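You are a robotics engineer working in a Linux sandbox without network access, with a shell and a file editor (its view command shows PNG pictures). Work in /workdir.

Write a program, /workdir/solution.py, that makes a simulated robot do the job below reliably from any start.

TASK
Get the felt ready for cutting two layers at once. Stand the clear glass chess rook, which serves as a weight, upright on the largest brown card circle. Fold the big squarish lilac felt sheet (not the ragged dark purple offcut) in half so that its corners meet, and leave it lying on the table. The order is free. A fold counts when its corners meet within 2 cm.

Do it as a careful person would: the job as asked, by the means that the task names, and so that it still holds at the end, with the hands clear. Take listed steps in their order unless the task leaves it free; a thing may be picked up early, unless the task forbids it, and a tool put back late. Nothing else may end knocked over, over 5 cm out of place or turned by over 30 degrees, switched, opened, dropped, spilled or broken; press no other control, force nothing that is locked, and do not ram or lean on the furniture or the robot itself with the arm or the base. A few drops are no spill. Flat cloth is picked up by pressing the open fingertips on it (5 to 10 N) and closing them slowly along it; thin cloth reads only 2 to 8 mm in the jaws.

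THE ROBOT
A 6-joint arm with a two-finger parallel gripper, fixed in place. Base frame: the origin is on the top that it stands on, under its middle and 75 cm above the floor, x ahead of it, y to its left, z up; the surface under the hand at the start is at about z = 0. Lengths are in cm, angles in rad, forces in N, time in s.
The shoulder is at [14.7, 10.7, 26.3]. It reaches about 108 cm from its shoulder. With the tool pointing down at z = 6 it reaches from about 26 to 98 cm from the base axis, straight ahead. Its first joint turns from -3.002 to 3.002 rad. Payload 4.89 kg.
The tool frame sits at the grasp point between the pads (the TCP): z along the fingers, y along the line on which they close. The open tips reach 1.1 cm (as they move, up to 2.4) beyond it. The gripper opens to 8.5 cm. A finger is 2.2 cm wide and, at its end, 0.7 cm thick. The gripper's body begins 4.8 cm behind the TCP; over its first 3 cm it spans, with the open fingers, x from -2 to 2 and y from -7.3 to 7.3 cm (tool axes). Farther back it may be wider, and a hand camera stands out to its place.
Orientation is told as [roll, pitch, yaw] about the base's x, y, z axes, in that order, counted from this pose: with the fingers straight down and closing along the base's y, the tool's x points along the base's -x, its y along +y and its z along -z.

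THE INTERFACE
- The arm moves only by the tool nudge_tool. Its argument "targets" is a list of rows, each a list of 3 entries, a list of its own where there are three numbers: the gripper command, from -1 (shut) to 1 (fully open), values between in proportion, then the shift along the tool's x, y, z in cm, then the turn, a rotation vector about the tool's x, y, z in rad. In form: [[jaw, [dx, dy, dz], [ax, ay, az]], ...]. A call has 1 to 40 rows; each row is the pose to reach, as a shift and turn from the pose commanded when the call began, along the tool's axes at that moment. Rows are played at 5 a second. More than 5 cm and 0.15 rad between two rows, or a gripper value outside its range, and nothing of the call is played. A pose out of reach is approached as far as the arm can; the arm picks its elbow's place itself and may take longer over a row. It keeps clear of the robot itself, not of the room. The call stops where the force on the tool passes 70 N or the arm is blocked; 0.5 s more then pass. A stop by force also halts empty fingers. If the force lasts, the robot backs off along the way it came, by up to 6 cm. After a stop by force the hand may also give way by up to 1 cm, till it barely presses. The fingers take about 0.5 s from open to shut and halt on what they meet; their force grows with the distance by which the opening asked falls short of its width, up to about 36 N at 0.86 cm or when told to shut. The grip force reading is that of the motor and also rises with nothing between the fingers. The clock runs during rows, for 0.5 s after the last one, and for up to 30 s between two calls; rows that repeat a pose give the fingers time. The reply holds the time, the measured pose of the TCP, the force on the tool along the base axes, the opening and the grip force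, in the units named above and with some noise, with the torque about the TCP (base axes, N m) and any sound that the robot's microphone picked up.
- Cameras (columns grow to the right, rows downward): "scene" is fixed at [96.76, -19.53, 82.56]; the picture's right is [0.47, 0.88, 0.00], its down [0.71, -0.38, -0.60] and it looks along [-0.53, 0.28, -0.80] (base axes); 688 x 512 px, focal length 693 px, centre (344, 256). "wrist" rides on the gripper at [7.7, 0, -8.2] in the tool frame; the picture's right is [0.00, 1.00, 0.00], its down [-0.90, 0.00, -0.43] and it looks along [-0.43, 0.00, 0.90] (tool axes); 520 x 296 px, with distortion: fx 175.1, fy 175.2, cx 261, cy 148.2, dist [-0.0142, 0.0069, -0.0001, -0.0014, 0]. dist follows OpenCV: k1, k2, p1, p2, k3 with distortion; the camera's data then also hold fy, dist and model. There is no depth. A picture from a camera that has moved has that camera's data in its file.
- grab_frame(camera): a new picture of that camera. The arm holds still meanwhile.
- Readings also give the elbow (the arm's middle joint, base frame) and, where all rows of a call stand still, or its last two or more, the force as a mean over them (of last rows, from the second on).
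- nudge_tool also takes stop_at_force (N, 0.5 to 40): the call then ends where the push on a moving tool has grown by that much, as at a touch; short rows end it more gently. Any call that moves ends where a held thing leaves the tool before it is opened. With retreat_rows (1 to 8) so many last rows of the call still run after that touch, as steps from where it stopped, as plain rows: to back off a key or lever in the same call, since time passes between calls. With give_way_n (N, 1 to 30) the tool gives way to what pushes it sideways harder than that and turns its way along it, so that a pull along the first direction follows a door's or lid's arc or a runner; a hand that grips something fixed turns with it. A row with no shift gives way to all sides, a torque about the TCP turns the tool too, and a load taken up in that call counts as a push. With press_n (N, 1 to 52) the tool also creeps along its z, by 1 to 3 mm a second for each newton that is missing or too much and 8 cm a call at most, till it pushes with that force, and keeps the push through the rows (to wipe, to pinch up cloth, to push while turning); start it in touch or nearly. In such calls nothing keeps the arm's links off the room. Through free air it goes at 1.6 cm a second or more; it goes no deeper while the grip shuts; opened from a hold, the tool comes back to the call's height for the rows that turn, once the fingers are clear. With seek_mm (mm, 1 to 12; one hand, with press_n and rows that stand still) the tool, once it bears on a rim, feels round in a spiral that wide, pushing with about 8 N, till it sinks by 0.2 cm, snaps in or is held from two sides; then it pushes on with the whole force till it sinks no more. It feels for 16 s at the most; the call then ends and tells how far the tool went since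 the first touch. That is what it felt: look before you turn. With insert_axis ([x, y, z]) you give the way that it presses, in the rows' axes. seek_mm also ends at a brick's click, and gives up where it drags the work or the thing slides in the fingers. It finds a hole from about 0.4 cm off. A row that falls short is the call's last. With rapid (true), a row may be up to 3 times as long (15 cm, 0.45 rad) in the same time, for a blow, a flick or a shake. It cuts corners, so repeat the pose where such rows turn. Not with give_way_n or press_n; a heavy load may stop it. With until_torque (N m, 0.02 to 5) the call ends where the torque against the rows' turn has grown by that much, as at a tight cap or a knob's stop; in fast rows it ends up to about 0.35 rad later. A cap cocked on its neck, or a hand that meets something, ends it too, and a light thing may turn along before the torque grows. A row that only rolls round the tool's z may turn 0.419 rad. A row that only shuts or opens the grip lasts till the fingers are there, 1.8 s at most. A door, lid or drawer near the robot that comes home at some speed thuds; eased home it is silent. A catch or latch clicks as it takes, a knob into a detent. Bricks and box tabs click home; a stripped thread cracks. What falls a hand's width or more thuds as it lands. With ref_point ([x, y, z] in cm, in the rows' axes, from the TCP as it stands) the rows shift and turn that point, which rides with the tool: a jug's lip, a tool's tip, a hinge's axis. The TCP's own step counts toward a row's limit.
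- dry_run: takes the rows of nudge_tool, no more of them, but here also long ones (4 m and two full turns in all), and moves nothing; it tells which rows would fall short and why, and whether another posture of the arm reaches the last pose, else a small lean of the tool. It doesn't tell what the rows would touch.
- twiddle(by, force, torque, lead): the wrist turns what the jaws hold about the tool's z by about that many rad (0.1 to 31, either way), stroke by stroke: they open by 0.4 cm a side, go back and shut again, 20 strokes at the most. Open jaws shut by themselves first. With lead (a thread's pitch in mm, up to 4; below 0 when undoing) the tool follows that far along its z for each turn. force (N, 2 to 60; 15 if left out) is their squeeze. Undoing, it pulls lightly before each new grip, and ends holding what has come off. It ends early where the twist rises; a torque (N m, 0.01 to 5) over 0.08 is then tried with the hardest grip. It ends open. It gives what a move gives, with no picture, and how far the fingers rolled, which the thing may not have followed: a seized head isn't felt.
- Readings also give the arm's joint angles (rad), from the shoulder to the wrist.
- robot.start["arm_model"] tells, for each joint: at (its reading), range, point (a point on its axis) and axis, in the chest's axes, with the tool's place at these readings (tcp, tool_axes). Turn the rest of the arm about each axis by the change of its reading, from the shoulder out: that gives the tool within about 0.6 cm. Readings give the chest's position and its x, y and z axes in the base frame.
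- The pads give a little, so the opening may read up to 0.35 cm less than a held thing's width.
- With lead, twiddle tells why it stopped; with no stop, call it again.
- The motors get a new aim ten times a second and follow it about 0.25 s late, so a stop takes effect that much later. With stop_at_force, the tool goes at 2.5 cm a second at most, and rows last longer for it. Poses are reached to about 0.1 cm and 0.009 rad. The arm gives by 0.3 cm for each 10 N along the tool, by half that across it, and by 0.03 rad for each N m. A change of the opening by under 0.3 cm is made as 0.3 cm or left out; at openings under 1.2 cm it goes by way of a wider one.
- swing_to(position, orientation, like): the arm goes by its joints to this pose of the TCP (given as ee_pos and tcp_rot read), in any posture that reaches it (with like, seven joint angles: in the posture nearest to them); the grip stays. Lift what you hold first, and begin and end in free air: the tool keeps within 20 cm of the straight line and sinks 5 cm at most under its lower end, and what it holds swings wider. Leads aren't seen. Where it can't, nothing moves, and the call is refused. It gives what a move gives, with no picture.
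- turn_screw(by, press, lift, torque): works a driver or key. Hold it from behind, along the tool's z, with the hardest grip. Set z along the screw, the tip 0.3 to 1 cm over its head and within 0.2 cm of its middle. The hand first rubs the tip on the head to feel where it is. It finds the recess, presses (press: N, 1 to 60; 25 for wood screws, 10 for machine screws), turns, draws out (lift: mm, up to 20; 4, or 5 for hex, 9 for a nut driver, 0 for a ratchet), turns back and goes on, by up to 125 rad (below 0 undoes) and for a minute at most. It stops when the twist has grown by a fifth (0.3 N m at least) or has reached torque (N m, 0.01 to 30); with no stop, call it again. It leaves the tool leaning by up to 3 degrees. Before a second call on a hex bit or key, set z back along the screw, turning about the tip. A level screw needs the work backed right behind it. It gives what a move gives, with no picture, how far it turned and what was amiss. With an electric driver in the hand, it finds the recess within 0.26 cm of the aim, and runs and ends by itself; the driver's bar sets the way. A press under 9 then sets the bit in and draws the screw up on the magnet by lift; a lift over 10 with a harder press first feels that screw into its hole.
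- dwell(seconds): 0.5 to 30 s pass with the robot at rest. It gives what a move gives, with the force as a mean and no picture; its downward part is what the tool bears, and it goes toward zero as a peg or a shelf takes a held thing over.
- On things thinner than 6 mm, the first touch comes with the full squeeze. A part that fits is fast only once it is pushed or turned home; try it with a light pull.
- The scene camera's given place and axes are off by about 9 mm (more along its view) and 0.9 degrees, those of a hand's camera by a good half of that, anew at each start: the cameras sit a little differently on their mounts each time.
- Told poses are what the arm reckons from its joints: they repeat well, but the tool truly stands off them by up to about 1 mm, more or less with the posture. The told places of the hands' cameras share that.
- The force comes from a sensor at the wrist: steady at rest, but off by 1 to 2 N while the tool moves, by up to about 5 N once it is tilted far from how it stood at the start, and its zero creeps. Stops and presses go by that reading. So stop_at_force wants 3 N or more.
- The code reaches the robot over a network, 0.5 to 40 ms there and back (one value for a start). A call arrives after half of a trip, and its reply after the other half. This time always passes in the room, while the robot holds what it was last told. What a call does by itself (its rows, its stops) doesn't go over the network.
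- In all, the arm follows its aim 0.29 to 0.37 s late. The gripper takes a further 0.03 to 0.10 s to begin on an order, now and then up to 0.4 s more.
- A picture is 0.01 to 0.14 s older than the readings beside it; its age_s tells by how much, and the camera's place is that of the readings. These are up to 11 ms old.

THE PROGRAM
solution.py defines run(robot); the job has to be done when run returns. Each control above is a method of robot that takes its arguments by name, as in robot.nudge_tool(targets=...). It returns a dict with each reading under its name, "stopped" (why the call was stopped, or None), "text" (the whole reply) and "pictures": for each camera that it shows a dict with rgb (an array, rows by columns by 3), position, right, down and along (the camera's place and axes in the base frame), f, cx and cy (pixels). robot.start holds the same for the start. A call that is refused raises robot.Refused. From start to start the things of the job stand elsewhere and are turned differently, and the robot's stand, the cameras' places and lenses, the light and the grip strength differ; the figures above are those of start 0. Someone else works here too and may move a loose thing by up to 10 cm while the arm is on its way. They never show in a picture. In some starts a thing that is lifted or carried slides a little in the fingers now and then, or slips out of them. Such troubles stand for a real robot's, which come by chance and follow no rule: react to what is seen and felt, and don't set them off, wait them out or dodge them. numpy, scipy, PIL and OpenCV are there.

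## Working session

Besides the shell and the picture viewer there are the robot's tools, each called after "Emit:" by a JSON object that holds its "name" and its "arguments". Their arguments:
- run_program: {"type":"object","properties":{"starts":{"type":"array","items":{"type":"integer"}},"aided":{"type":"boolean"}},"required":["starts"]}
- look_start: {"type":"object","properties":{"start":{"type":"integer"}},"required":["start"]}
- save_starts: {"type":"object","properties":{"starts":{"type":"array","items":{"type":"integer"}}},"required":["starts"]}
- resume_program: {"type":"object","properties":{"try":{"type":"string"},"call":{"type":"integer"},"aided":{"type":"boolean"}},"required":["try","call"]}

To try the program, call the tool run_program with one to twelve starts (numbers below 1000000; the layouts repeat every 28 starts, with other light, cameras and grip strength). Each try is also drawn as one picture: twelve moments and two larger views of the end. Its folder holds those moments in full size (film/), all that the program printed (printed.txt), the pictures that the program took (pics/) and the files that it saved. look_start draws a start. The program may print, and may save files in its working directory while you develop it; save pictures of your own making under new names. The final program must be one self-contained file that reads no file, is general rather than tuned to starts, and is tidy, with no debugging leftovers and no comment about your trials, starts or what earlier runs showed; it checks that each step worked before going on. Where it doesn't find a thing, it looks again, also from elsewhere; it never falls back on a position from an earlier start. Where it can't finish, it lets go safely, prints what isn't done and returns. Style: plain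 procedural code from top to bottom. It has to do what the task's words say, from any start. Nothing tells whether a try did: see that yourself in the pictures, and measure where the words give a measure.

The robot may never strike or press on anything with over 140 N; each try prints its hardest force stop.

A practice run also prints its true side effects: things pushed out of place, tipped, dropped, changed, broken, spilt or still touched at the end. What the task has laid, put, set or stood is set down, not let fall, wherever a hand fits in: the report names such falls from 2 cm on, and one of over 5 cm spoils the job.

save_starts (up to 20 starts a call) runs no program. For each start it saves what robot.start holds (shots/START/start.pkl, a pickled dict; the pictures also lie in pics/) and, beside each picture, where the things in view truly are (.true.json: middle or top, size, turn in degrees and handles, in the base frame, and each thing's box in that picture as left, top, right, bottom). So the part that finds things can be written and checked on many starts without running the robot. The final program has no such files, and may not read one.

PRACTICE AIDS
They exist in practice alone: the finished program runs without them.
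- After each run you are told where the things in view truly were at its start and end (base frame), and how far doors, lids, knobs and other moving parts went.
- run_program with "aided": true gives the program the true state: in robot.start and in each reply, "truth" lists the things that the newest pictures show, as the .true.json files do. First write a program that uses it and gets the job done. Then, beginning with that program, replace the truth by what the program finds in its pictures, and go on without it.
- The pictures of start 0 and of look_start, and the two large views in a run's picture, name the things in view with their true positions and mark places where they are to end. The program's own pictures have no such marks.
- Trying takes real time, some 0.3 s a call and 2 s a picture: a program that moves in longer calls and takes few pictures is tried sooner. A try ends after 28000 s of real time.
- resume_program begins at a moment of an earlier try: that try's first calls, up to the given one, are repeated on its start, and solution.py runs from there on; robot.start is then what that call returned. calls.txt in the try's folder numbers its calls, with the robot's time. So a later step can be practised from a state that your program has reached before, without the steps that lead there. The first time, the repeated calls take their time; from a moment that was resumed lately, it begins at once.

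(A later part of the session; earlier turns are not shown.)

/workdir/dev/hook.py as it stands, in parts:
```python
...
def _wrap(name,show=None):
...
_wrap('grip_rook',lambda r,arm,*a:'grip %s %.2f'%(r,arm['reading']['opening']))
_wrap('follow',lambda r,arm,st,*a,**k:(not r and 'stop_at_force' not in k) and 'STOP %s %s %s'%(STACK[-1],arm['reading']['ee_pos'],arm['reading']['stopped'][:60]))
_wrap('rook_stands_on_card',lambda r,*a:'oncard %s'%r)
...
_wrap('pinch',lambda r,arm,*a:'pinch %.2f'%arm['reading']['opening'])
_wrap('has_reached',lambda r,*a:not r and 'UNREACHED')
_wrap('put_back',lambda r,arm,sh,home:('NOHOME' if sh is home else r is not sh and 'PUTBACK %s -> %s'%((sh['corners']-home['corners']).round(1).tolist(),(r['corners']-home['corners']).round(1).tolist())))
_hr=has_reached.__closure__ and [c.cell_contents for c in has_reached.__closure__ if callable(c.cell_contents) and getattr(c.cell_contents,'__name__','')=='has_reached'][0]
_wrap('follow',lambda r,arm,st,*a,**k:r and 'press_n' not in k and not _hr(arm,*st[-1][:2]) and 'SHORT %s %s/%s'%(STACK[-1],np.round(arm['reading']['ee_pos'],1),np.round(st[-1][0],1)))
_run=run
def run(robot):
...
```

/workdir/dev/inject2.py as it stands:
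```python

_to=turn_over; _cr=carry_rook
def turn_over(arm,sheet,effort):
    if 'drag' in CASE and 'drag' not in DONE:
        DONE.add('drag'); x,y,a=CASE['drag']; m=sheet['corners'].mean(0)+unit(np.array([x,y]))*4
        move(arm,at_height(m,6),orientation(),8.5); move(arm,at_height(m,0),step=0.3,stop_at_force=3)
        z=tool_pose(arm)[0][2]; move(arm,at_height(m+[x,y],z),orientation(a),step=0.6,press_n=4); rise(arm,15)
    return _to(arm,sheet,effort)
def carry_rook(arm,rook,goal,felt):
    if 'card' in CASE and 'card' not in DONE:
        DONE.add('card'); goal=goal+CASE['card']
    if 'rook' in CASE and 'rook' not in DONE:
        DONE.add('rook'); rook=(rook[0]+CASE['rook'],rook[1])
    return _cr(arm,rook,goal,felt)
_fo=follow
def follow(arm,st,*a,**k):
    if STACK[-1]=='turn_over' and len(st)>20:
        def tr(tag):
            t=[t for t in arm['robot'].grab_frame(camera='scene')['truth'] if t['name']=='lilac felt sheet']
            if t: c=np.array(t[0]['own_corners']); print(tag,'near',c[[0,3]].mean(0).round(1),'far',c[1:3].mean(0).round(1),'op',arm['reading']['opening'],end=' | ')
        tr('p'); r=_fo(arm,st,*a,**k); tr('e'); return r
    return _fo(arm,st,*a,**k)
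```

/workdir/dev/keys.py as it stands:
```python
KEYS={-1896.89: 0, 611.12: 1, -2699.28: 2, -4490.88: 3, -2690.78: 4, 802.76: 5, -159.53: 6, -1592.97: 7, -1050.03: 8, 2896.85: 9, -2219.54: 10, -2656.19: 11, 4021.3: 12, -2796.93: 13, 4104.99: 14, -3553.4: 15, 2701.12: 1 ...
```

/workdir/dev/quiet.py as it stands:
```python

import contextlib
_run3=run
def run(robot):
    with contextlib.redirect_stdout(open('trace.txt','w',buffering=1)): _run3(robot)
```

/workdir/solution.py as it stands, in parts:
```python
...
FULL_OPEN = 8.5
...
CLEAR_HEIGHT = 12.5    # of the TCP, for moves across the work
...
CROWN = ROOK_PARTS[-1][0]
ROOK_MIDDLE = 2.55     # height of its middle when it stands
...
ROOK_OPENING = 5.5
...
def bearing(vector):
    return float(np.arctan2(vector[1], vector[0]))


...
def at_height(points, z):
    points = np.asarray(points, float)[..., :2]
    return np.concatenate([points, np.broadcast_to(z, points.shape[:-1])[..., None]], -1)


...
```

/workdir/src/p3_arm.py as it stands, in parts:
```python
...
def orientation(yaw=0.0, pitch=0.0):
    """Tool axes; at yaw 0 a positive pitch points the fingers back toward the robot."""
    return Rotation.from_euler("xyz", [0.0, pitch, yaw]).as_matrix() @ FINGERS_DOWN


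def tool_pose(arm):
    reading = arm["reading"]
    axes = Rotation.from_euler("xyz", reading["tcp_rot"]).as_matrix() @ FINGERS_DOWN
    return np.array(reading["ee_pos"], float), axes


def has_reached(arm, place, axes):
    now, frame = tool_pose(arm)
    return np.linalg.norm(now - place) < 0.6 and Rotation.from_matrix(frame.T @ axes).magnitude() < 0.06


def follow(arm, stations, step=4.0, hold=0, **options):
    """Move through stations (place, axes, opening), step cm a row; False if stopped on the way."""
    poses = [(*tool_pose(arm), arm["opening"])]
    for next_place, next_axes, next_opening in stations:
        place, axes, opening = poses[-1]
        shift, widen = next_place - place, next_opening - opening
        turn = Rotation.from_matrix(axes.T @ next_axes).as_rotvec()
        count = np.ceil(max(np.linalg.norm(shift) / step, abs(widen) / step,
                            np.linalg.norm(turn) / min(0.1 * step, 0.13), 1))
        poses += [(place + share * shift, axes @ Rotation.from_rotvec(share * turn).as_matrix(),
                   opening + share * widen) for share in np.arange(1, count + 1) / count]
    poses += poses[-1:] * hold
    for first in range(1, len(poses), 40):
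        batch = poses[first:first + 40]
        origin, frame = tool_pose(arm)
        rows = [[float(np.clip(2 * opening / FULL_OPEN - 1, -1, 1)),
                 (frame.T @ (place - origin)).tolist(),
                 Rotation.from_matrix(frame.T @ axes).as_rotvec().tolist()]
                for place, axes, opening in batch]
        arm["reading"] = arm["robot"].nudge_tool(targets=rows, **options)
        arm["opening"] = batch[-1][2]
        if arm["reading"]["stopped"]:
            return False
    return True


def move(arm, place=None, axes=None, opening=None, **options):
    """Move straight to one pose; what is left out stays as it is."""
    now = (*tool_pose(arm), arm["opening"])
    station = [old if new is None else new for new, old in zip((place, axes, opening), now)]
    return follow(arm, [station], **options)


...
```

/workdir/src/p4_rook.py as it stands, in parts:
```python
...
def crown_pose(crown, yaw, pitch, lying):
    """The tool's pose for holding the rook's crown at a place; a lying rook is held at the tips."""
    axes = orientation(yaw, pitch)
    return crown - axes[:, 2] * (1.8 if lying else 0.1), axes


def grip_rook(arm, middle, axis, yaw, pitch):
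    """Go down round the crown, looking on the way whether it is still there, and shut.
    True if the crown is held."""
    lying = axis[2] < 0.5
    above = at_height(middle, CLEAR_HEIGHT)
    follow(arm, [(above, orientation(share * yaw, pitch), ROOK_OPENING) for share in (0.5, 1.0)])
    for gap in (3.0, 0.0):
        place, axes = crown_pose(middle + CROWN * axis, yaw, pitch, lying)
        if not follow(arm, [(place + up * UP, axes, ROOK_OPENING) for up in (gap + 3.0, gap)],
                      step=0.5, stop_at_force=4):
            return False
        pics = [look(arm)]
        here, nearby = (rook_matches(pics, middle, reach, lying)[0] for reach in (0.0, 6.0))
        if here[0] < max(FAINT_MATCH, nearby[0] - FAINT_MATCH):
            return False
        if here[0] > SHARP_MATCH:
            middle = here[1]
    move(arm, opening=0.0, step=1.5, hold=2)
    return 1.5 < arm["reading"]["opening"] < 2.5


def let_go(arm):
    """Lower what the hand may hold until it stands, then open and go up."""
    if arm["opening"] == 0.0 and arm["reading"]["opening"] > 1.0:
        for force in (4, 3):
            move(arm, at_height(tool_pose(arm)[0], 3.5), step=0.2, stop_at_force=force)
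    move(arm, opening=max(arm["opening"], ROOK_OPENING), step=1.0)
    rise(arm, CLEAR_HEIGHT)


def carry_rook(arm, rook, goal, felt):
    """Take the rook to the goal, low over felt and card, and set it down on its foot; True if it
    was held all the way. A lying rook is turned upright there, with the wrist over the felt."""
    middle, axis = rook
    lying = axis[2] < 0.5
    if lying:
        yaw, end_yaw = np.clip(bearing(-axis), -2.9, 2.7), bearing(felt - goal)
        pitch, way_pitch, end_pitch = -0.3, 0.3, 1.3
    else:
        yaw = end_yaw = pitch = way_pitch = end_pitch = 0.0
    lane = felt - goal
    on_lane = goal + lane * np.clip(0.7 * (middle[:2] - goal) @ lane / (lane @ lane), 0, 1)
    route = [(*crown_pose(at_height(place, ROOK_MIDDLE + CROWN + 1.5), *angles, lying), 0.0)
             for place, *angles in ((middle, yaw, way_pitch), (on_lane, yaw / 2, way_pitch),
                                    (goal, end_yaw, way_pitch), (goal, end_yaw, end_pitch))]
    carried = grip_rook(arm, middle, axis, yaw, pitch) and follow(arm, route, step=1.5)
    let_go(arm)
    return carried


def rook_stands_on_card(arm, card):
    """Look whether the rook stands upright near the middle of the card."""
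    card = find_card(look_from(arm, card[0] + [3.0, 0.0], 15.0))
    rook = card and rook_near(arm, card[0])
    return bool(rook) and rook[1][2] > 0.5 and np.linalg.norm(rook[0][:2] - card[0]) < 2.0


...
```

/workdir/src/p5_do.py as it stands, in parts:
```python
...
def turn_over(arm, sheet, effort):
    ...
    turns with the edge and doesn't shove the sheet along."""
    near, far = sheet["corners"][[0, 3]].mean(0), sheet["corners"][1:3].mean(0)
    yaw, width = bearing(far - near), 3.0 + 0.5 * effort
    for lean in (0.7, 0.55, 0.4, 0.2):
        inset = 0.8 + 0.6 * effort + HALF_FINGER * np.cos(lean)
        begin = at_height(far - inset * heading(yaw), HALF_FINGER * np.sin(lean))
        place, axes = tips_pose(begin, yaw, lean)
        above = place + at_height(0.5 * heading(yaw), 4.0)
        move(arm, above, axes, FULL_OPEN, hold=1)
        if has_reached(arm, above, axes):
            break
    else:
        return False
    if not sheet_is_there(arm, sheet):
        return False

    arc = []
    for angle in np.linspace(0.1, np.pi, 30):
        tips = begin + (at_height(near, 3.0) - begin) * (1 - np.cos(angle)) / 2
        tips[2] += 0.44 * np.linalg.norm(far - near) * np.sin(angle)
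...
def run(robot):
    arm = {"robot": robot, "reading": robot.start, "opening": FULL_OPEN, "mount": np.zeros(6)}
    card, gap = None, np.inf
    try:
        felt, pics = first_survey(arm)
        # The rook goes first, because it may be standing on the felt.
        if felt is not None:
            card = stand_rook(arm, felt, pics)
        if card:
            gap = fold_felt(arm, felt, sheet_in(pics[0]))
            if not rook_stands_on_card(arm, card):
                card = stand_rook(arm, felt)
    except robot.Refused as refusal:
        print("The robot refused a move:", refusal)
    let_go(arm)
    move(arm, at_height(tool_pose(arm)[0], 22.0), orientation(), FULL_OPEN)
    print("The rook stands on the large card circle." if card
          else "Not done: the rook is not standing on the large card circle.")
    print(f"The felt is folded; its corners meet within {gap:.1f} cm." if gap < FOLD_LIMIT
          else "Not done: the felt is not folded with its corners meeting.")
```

```bash
cd /workdir && python - <<'E'
s=open('src/p3_arm.py').read()
s=s.replace('''    """Move through stations (place, axes, opening), step cm a row; False if stopped on the way."""''','''    """Move through stations (place, axes, opening), step cm a row; False if that ends short."""''')
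s=s.replace('''        if arm["reading"]["stopped"]:
            return False
''','''        on_course = "press_n" in options or has_reached(arm, *batch[-1][:2])
        if arm["reading"]["stopped"] or not on_course:
            return False
''')
open('src/p3_arm.py','w').write(s)
s=open('src/p5_do.py').read()
s=s.replace('''        move(arm, above, axes, FULL_OPEN, hold=1)
        if has_reached(arm, above, axes):
            break
''','''        if move(arm, above, axes, FULL_OPEN, hold=1):
            break
''')
open('src/p5_do.py','w').write(s)
s=open('src/p4_rook.py').read()
s=s.replace('''    above = at_height(middle, CLEAR_HEIGHT)
    follow(arm, [(above, orientation(share * yaw, pitch), ROOK_OPENING) for share in (0.5, 1.0)])
''','''    move(arm, at_height(middle, CLEAR_HEIGHT), orientation(yaw, pitch), ROOK_OPENING)
''').replace("at_height(tool_pose(arm)[0], 3.5), step=0.2","at_height(tool_pose(arm)[0], 2.6), step=0.2")
old=s[s.index('def carry_rook'):s.index('def rook_stands_on_card')]
new='''def carry_rook(arm, rook, card, felt):
    """Take the rook to the card, low over felt and card, and set it down on its foot; True if it
    was held all the way there. A rook that lies on its side is turned upright over the card, with
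    the wrist over the felt; if it lies awkwardly for that, it is only laid ready on the felt."""
    middle, axis = rook
    lying, foot = axis[2] < 0.5, bearing(-axis)
    awkward = lying and (abs(foot) > 1.7 or np.linalg.norm(middle[:2] - felt) > 10.0)
    yaw = end_yaw = pitch = way_pitch = end_pitch = 0.0
    if awkward:
        yaw = (foot + np.pi / 2) % np.pi - np.pi / 2
        end_yaw = np.clip(yaw - foot, -2.0, 2.0)
    elif lying:
        yaw, end_yaw = foot, bearing(felt - card)
        pitch, way_pitch, end_pitch = -0.3, 0.3, 1.3
    goal, lane = felt if awkward else card, felt - card
    on_lane = card + lane * np.clip(0.7 * (middle[:2] - card) @ lane / (lane @ lane), 0, 1)
    route = [(*crown_pose(at_height(place, ROOK_MIDDLE + CROWN + 1.5), *angles, lying), 0.0)
             for place, *angles in ((middle, yaw, way_pitch), (on_lane, yaw / 2, way_pitch),
                                    (goal, end_yaw, way_pitch), (goal, end_yaw, end_pitch))]
    carried = grip_rook(arm, middle, axis, yaw, pitch) and follow(arm, route, step=1.5)
    let_go(arm)
    return carried and not awkward


'''
s=s.replace(old,new)
open('src/p4_rook.py','w').write(s)
s=open('dev/hook.py').read()
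s=s.replace("arm['reading']['stopped'][:60]","str(arm['reading']['stopped'])[:60]").replace("_wrap('has_reached',lambda r,*a:not r and 'UNREACHED')\n","")
s=s[:s.index('_hr=')]+s[s.index('_run=run'):]
s=s.replace("(not r and 'stop_at_force' not in k)","(not r and not('stop_at_force' in k and arm['reading']['stopped']))")
open('dev/hook.py','w').write(s)
E
(cat src/p*.py dev/hook.py dev/keys.py; echo; echo "CASES={323:dict(top=(0,0,0.3,1.2)),9:dict(top=(1,-2,-0.5,1.2)),22:dict(top=(3,2,-1.3,1.2))}"; cat dev/inject.py dev/inject2.py dev/quiet.py) > solution.py; python -c "import solution"
```

```text
(no output)
```

Emit:
{"name": "run_program", "arguments": {"starts": [323,9,22], "aided": true}}

```text
start 323: the program ran to its end; ended at 264 s after 140 calls; force stops 0; side effects: none; picture: runs/042_start323/film.png
truly, at the start (base frame, cm): glass chess rook middle [70.3, -7.7, 2.6], turned 89.0 degrees; large card circle middle [40.0, 0.0, 0.0], its own corners [[34.3, -5.7, 0.0], [45.7, -5.7, 0.0], [45.7, 5.7, 0.0], [34.3, 5.7, 0.0]], 100% lying open; lilac felt sheet middle [66.9, 1.2, 0.1], its own corners [[56.2, -8.6, 0.1], [77.8, -10.3, 0.2], [79.9, 10.6, 0.1], [53.4, 9.3, 0.1]], 100% lying open; craft table top [41.0, -30.8, 0.0], turned 0.0 degrees; pencil pot middle [46.5, -16.0, 4.5], turned 0.0 degrees; thread spool middle [57.7, -16.3, 2.4], turned 0.0 degrees; thread spool middle [55.5, -20.7, 2.4], turned 0.0 degrees; thread spool middle [62.7, -16.3, 2.4], turned 0.0 degrees; thread spool middle [60.5, -20.7, 2.4], turned 0.0 degrees; wooden spool tray middle [61.0, -18.5, 1.1], turned 2.0 degrees; framed magnet board middle [32.0, -24.5, 6.4], turned 0.0 degrees; thread spool middle [65.5, -20.7, 2.4], turned 0.0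 degrees; brass pattern weight middle [38.1, -29.0, 0.5], turned 14.0 degrees; button tin lid middle [78.5, -18.0, 3.6], turned 0.0 degrees; button middle [71.3, -28.3, 0.9], turned 30.0 degrees; button dish middle [72.0, -29.5, 1.2], turned 0.0 degrees
truly, at the end (base frame, cm): glass chess rook middle [40.0, -0.1, 2.5], turned -86.0 degrees; large card circle middle [39.9, 0.0, 0.0], its own corners [[34.2, -5.8, 0.0], [45.6, -5.7, 0.0], [45.6, 5.7, 0.0], [34.1, 5.7, 0.0]], 100% lying open; lilac felt sheet middle [61.5, 1.2, 1.1], its own corners [[57.1, -8.7, 0.1], [56.3, -9.9, 0.5], [54.8, 10.6, 0.3], [54.5, 9.3, 0.1]], 51% lying open; craft table top [41.0, -30.8, 0.0], turned 0.0 degrees; pencil pot middle [46.5, -16.0, 4.5], turned 0.0 degrees; framed magnet board middle [32.0, -24.5, 6.4], turned 0.0 degrees; thread spool middle [57.7, -16.3, 2.4], turned 0.0 degrees; thread spool middle [55.5, -20.7, 2.4], turned 0.0 degrees; thread spool middle [62.7, -16.3, 2.4], turned 0.0 degrees; brass pattern weight middle [38.1, -29.0, 0.5], turned 14.0 degrees; thread spool middle [60.5, -20.7, 2.4], turned 0.0 degrees; wooden spool tray middle [61.0, -18.5, 1.1], turned 2.0 degrees; thread spool middle [65.5, -20.7, 2.4], turned 0.0 degrees; pincushion middle [21.6, -31.1, 1.7], turned 0.0 degrees; drawing compass middle [25.1, -39.9, 0.7], turned 0.0 degrees
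truly, parts that move: presser foot slides from 0 (shut) to 9 (open) mm: 0 at the start, 0 to 0 on the way, 0 at the end

start 9: the program ran to its end; ended at 239 s after 140 calls; force stops 0; side effects: none; picture: runs/042_start9/film.png
truly, at the start (base frame, cm): glass chess rook middle [56.0, 4.7, 2.6], turned -135.0 degrees; large card circle middle [40.0, 0.0, 0.0], its own corners [[34.3, -5.7, 0.0], [45.7, -5.7, 0.0], [45.7, 5.7, 0.0], [34.3, 5.7, 0.0]], 100% lying open; lilac felt sheet middle [67.0, 1.0, 0.1], its own corners [[55.9, -8.5, 0.1], [77.5, -10.9, 0.2], [80.2, 10.0, 0.1], [53.7, 9.5, 0.1]], 100% lying open; craft table top [41.0, -30.8, 0.0], turned 0.0 degrees
truly, at the end (base frame, cm): glass chess rook middle [39.5, 0.1, 2.5], turned 42.0 degrees; large card circle middle [39.9, 0.1, 0.0], its own corners [[34.1, -5.5, 0.0], [45.5, -5.7, 0.0], [45.7, 5.8, 0.0], [34.2, 5.9, 0.0]], 100% lying open; lilac felt sheet middle [61.5, 1.0, 1.1], its own corners [[57.1, -8.8, 0.1], [57.1, -10.3, 0.1], [54.8, 10.2, 0.2], [54.3, 9.1, 0.1]], 51% lying open; craft table top [41.0, -30.8, 0.0], turned 0.0 degrees; pencil pot middle [46.5, -16.0, 4.5], turned 0.0 degrees; framed magnet board middle [32.0, -24.5, 6.4], turned 0.0 degrees; thread spool middle [57.7, -16.3, 2.4], turned 0.0 degrees; thread spool middle [55.5, -20.7, 2.4], turned 0.0 degrees; brass pattern weight middle [38.1, -29.0, 0.5], turned 14.0 degrees; thread spool middle [62.7, -16.3, 2.4], turned 0.0 degrees; thread spool middle [60.5, -20.7, 2.4], turned 0.0 degrees; wooden spool tray middle [61.0, -18.5, 1.1], turned 2.0 degrees; thread spool middle [65.5, -20.7, 2.4], turned 0.0 degrees; pink ribbon roll middle [8.6, -29.9, 1.9], turned 0.0 degrees

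start 22: the program ran to its end; ended at 249 s after 140 calls; force stops 1, the hardest at 70 N; side effects: none; picture: runs/042_start22/film.png
truly, at the start (base frame, cm): glass chess rook middle [57.9, 5.4, 2.6], turned -123.0 degrees; large card circle middle [35.0, 0.0, 0.0], its own corners [[29.3, -5.7, 0.0], [40.7, -5.7, 0.0], [40.7, 5.7, 0.0], [29.3, 5.7, 0.0]], 100% lying open; lilac felt sheet middle [62.2, 1.1, 0.1], its own corners [[51.1, -8.3, 0.1], [72.6, -10.8, 0.2], [75.5, 10.1, 0.1], [49.0, 9.6, 0.1]], 100% lying open
truly, at the end (base frame, cm): glass chess rook middle [35.5, 0.3, 2.5], turned 39.0 degrees; large card circle middle [35.0, 0.0, 0.0], its own corners [[29.3, -5.7, 0.0], [40.7, -5.7, 0.0], [40.7, 5.7, 0.0], [29.3, 5.7, 0.0]], 100% lying open; lilac felt sheet middle [56.7, 1.2, 1.1], its own corners [[52.2, -8.4, 0.1], [51.3, -9.8, 0.7], [50.2, 10.7, 0.3], [50.1, 9.5, 0.1]], 52% lying open; pencil pot middle [41.5, -16.1, 4.5], turned 0.0 degrees; framed magnet board middle [27.0, -24.5, 6.4], turned 0.0 degrees; thread spool middle [52.7, -16.3, 2.4], turned 0.0 degrees; thread spool middle [50.5, -20.7, 2.4], turned 0.0 degrees; thread spool middle [57.7, -16.3, 2.4], turned 0.0 degrees; thread spool middle [55.5, -20.7, 2.4], turned 0.0 degrees; wooden spool tray middle [56.0, -18.5, 1.1], turned 2.0 degrees; thread spool middle [60.5, -20.7, 2.4], turned 0.0 degrees
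truly, parts that move: presser foot slides from 0 (shut) to 9 (open) mm: 0 at the start, 0 to 0 on the way, 0 at the end
```

```bash
cd /workdir && n=$(ls runs | tail -1 | cut -c1-3); for d in runs/${n}_*; do echo "== $d"; cat $d/trace.txt | sed 's/ | [pe] near[^|]*//g; s/ | st \[[^]]*\]//g; s/The felt is folded; its corners meet//' ; done | cut -c1-1500
```

```text
== runs/042_start22
{'top': (3, 2, -1.3, 1.2)}
cal 0.04 | R0.55/0.03@58.0,5.2 | R0.54/-0.02@58.1,5.3 | R0.54 | R0.54@58.2,5.3 | R0.73 | R0.73@58.0,5.2 | grip True 2.04 | STOP carry_rook [38.16, 1.99, 6.22] stopped in row 10: the force on the tool passed its limit at | R0.17/0.13@39.7,-0.2 | R0.07/0.05@38.6,3.0 | L0.38/0.15@38.9,1.6 | L0.64 | L0.64@39.1,1.6 | L0.59 | L0.59@39.0,1.6 | grip True 2.07 | R0.07/0.06@64.3,4.1 | L0.39/0.18@63.4,2.6 | R0.15/0.05@63.2,1.6 | L0.45/0.16@63.5,2.6 | L0.45 | L0.45@63.4,2.3 | L0.32 | L0.32@63.5,2.9 | grip True 2.07 | R0.57/-0.04@35.6,0.2 | oncard True | pinch 0.24| e near [51.   0.6  0.1] far [53.2  0.4  6.8] op 0.24 | turn True | q1.00 [1.86 1.65] | q1.00 [1.76 1.09] | q1.00 [1.7  1.26] | R0.55/-0.05@35.7,0.2 | oncard True | The rook stands on the large card circle.
 within 1.7 cm.
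== runs/042_start323
{'top': (0, 0, 0.3, 1.2)}
cal 0.07 | R0.20/0.09@70.5,-7.6 | R0.21/0.00@70.3,-7.6 | L0.04/0.02@71.8,-5.3 | R0.17 | R0.17@70.5,-7.6 | R0.24 | R0.24@70.5,-7.6 | grip True 2.05 | R0.02/0.01@39.6,0.4 | L0.15/0.08@38.3,-0.2 | R0.08/0.00@36.1,-1.0 | L0.24/0.09@38.5,-0.3 | L0.31 | L0.31@38.5,-0.4 | L0.28 | L0.28@38.5,-0.3 | grip True 2.11 | R0.04/0.02@70.1,-24.2 | L0.15/0.05@68.5,0.0 | R0.08/0.06@69.8,-1.9 | L0.26/0.14@68.5,-0.0 | L0.31 | L0.31@68.4,-0.0 | L0.28 | L0.28@68.7,-1.0 | grip True 2.08 | R0.20/-0.00@40.0,-0.0 | L0.05/0.00@40.6,-1.4 | oncard True | pinch 0.26| e near [55.8  0.3  0.1] far [58.2  0.2  6.6] op 0.26 | turn True | q0.99 [1.93 1.35] | q1.00 [1.86 0.92] | q0.99 [1.61 1.47] | R0.21/-0.01@40.0,0.0 | L0.06/0.02@40.4,-0.8 | oncard True | The rook stands on the large card circle.
 within 1.6 cm.
== runs/042_start9
{'top': (1, -2, -0.5, 1.2)}
cal 0.05 | R0.33/0.02@55.9,4.7 | R0.39/-0.00@56.0,4.6 | R0.36 | R0.36@55.6,4.7 | R0.52 | R0.52@55.7,4.7 | grip True 2.04 | R0.11/0.02@41.3,-2.1 | R0.08/0.03@38.1,-0.5 | L0.39/0.16@39.5,-1.4 | L0.43 | L0.43@39.6,-1.2 | L0.54 | L0.54@39.6,-1.3 | grip True 2.12 | R0.10/0.02@68.7,3.2 | R0.10/0.05@68.7,3.0 | L0.38/0.14@67.6,1.7 | L0.48 | L0.47@67.5,1.6 | L0.42 | L0.42@67.4,1.6 | grip True 2.12 | R0.30/0.00@39.3,-0.1 | oncard True | pinch 0.32| e near [55.6  0.1  0.1] far [57.8  0.7  7. ] op 0.32 | turn True | q1.00 [0.38 3.99] | q0.99 [1.82 2.26] | q0.99 [1.41 1.25] | R0.30/-0.01@39.4,-0.0 | oncard True | The rook stands on the large card circle.
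 within 1.4 cm.
```

```bash
cd /workdir && cat src/p*.py > solution.py && python -c "import solution" && awk 'length>104' solution.py; grep -n "pickle\|open(\|truth" solution.py; python - <<'E'
import ast,re
src=open('solution.py').read(); t=ast.parse(src)
names=[n.name for n in t.body if isinstance(n,ast.FunctionDef)]+[x.id for n in t.body if isinstance(n,ast.Assign) for x in n.targets]+[a.asname or a.name for n in t.body if isinstance(n,(ast.Import,ast.ImportFrom)) for a in n.names]
print('unused:',[n for n in names if len(re.findall(r'\b'+n+r'\b',src))<2])
E
wc -l solution.py; md5sum solution.py
```

```text
unused: []
889 solution.py
15e969813a4163945c5687a3ac78b2f5  solution.py
```

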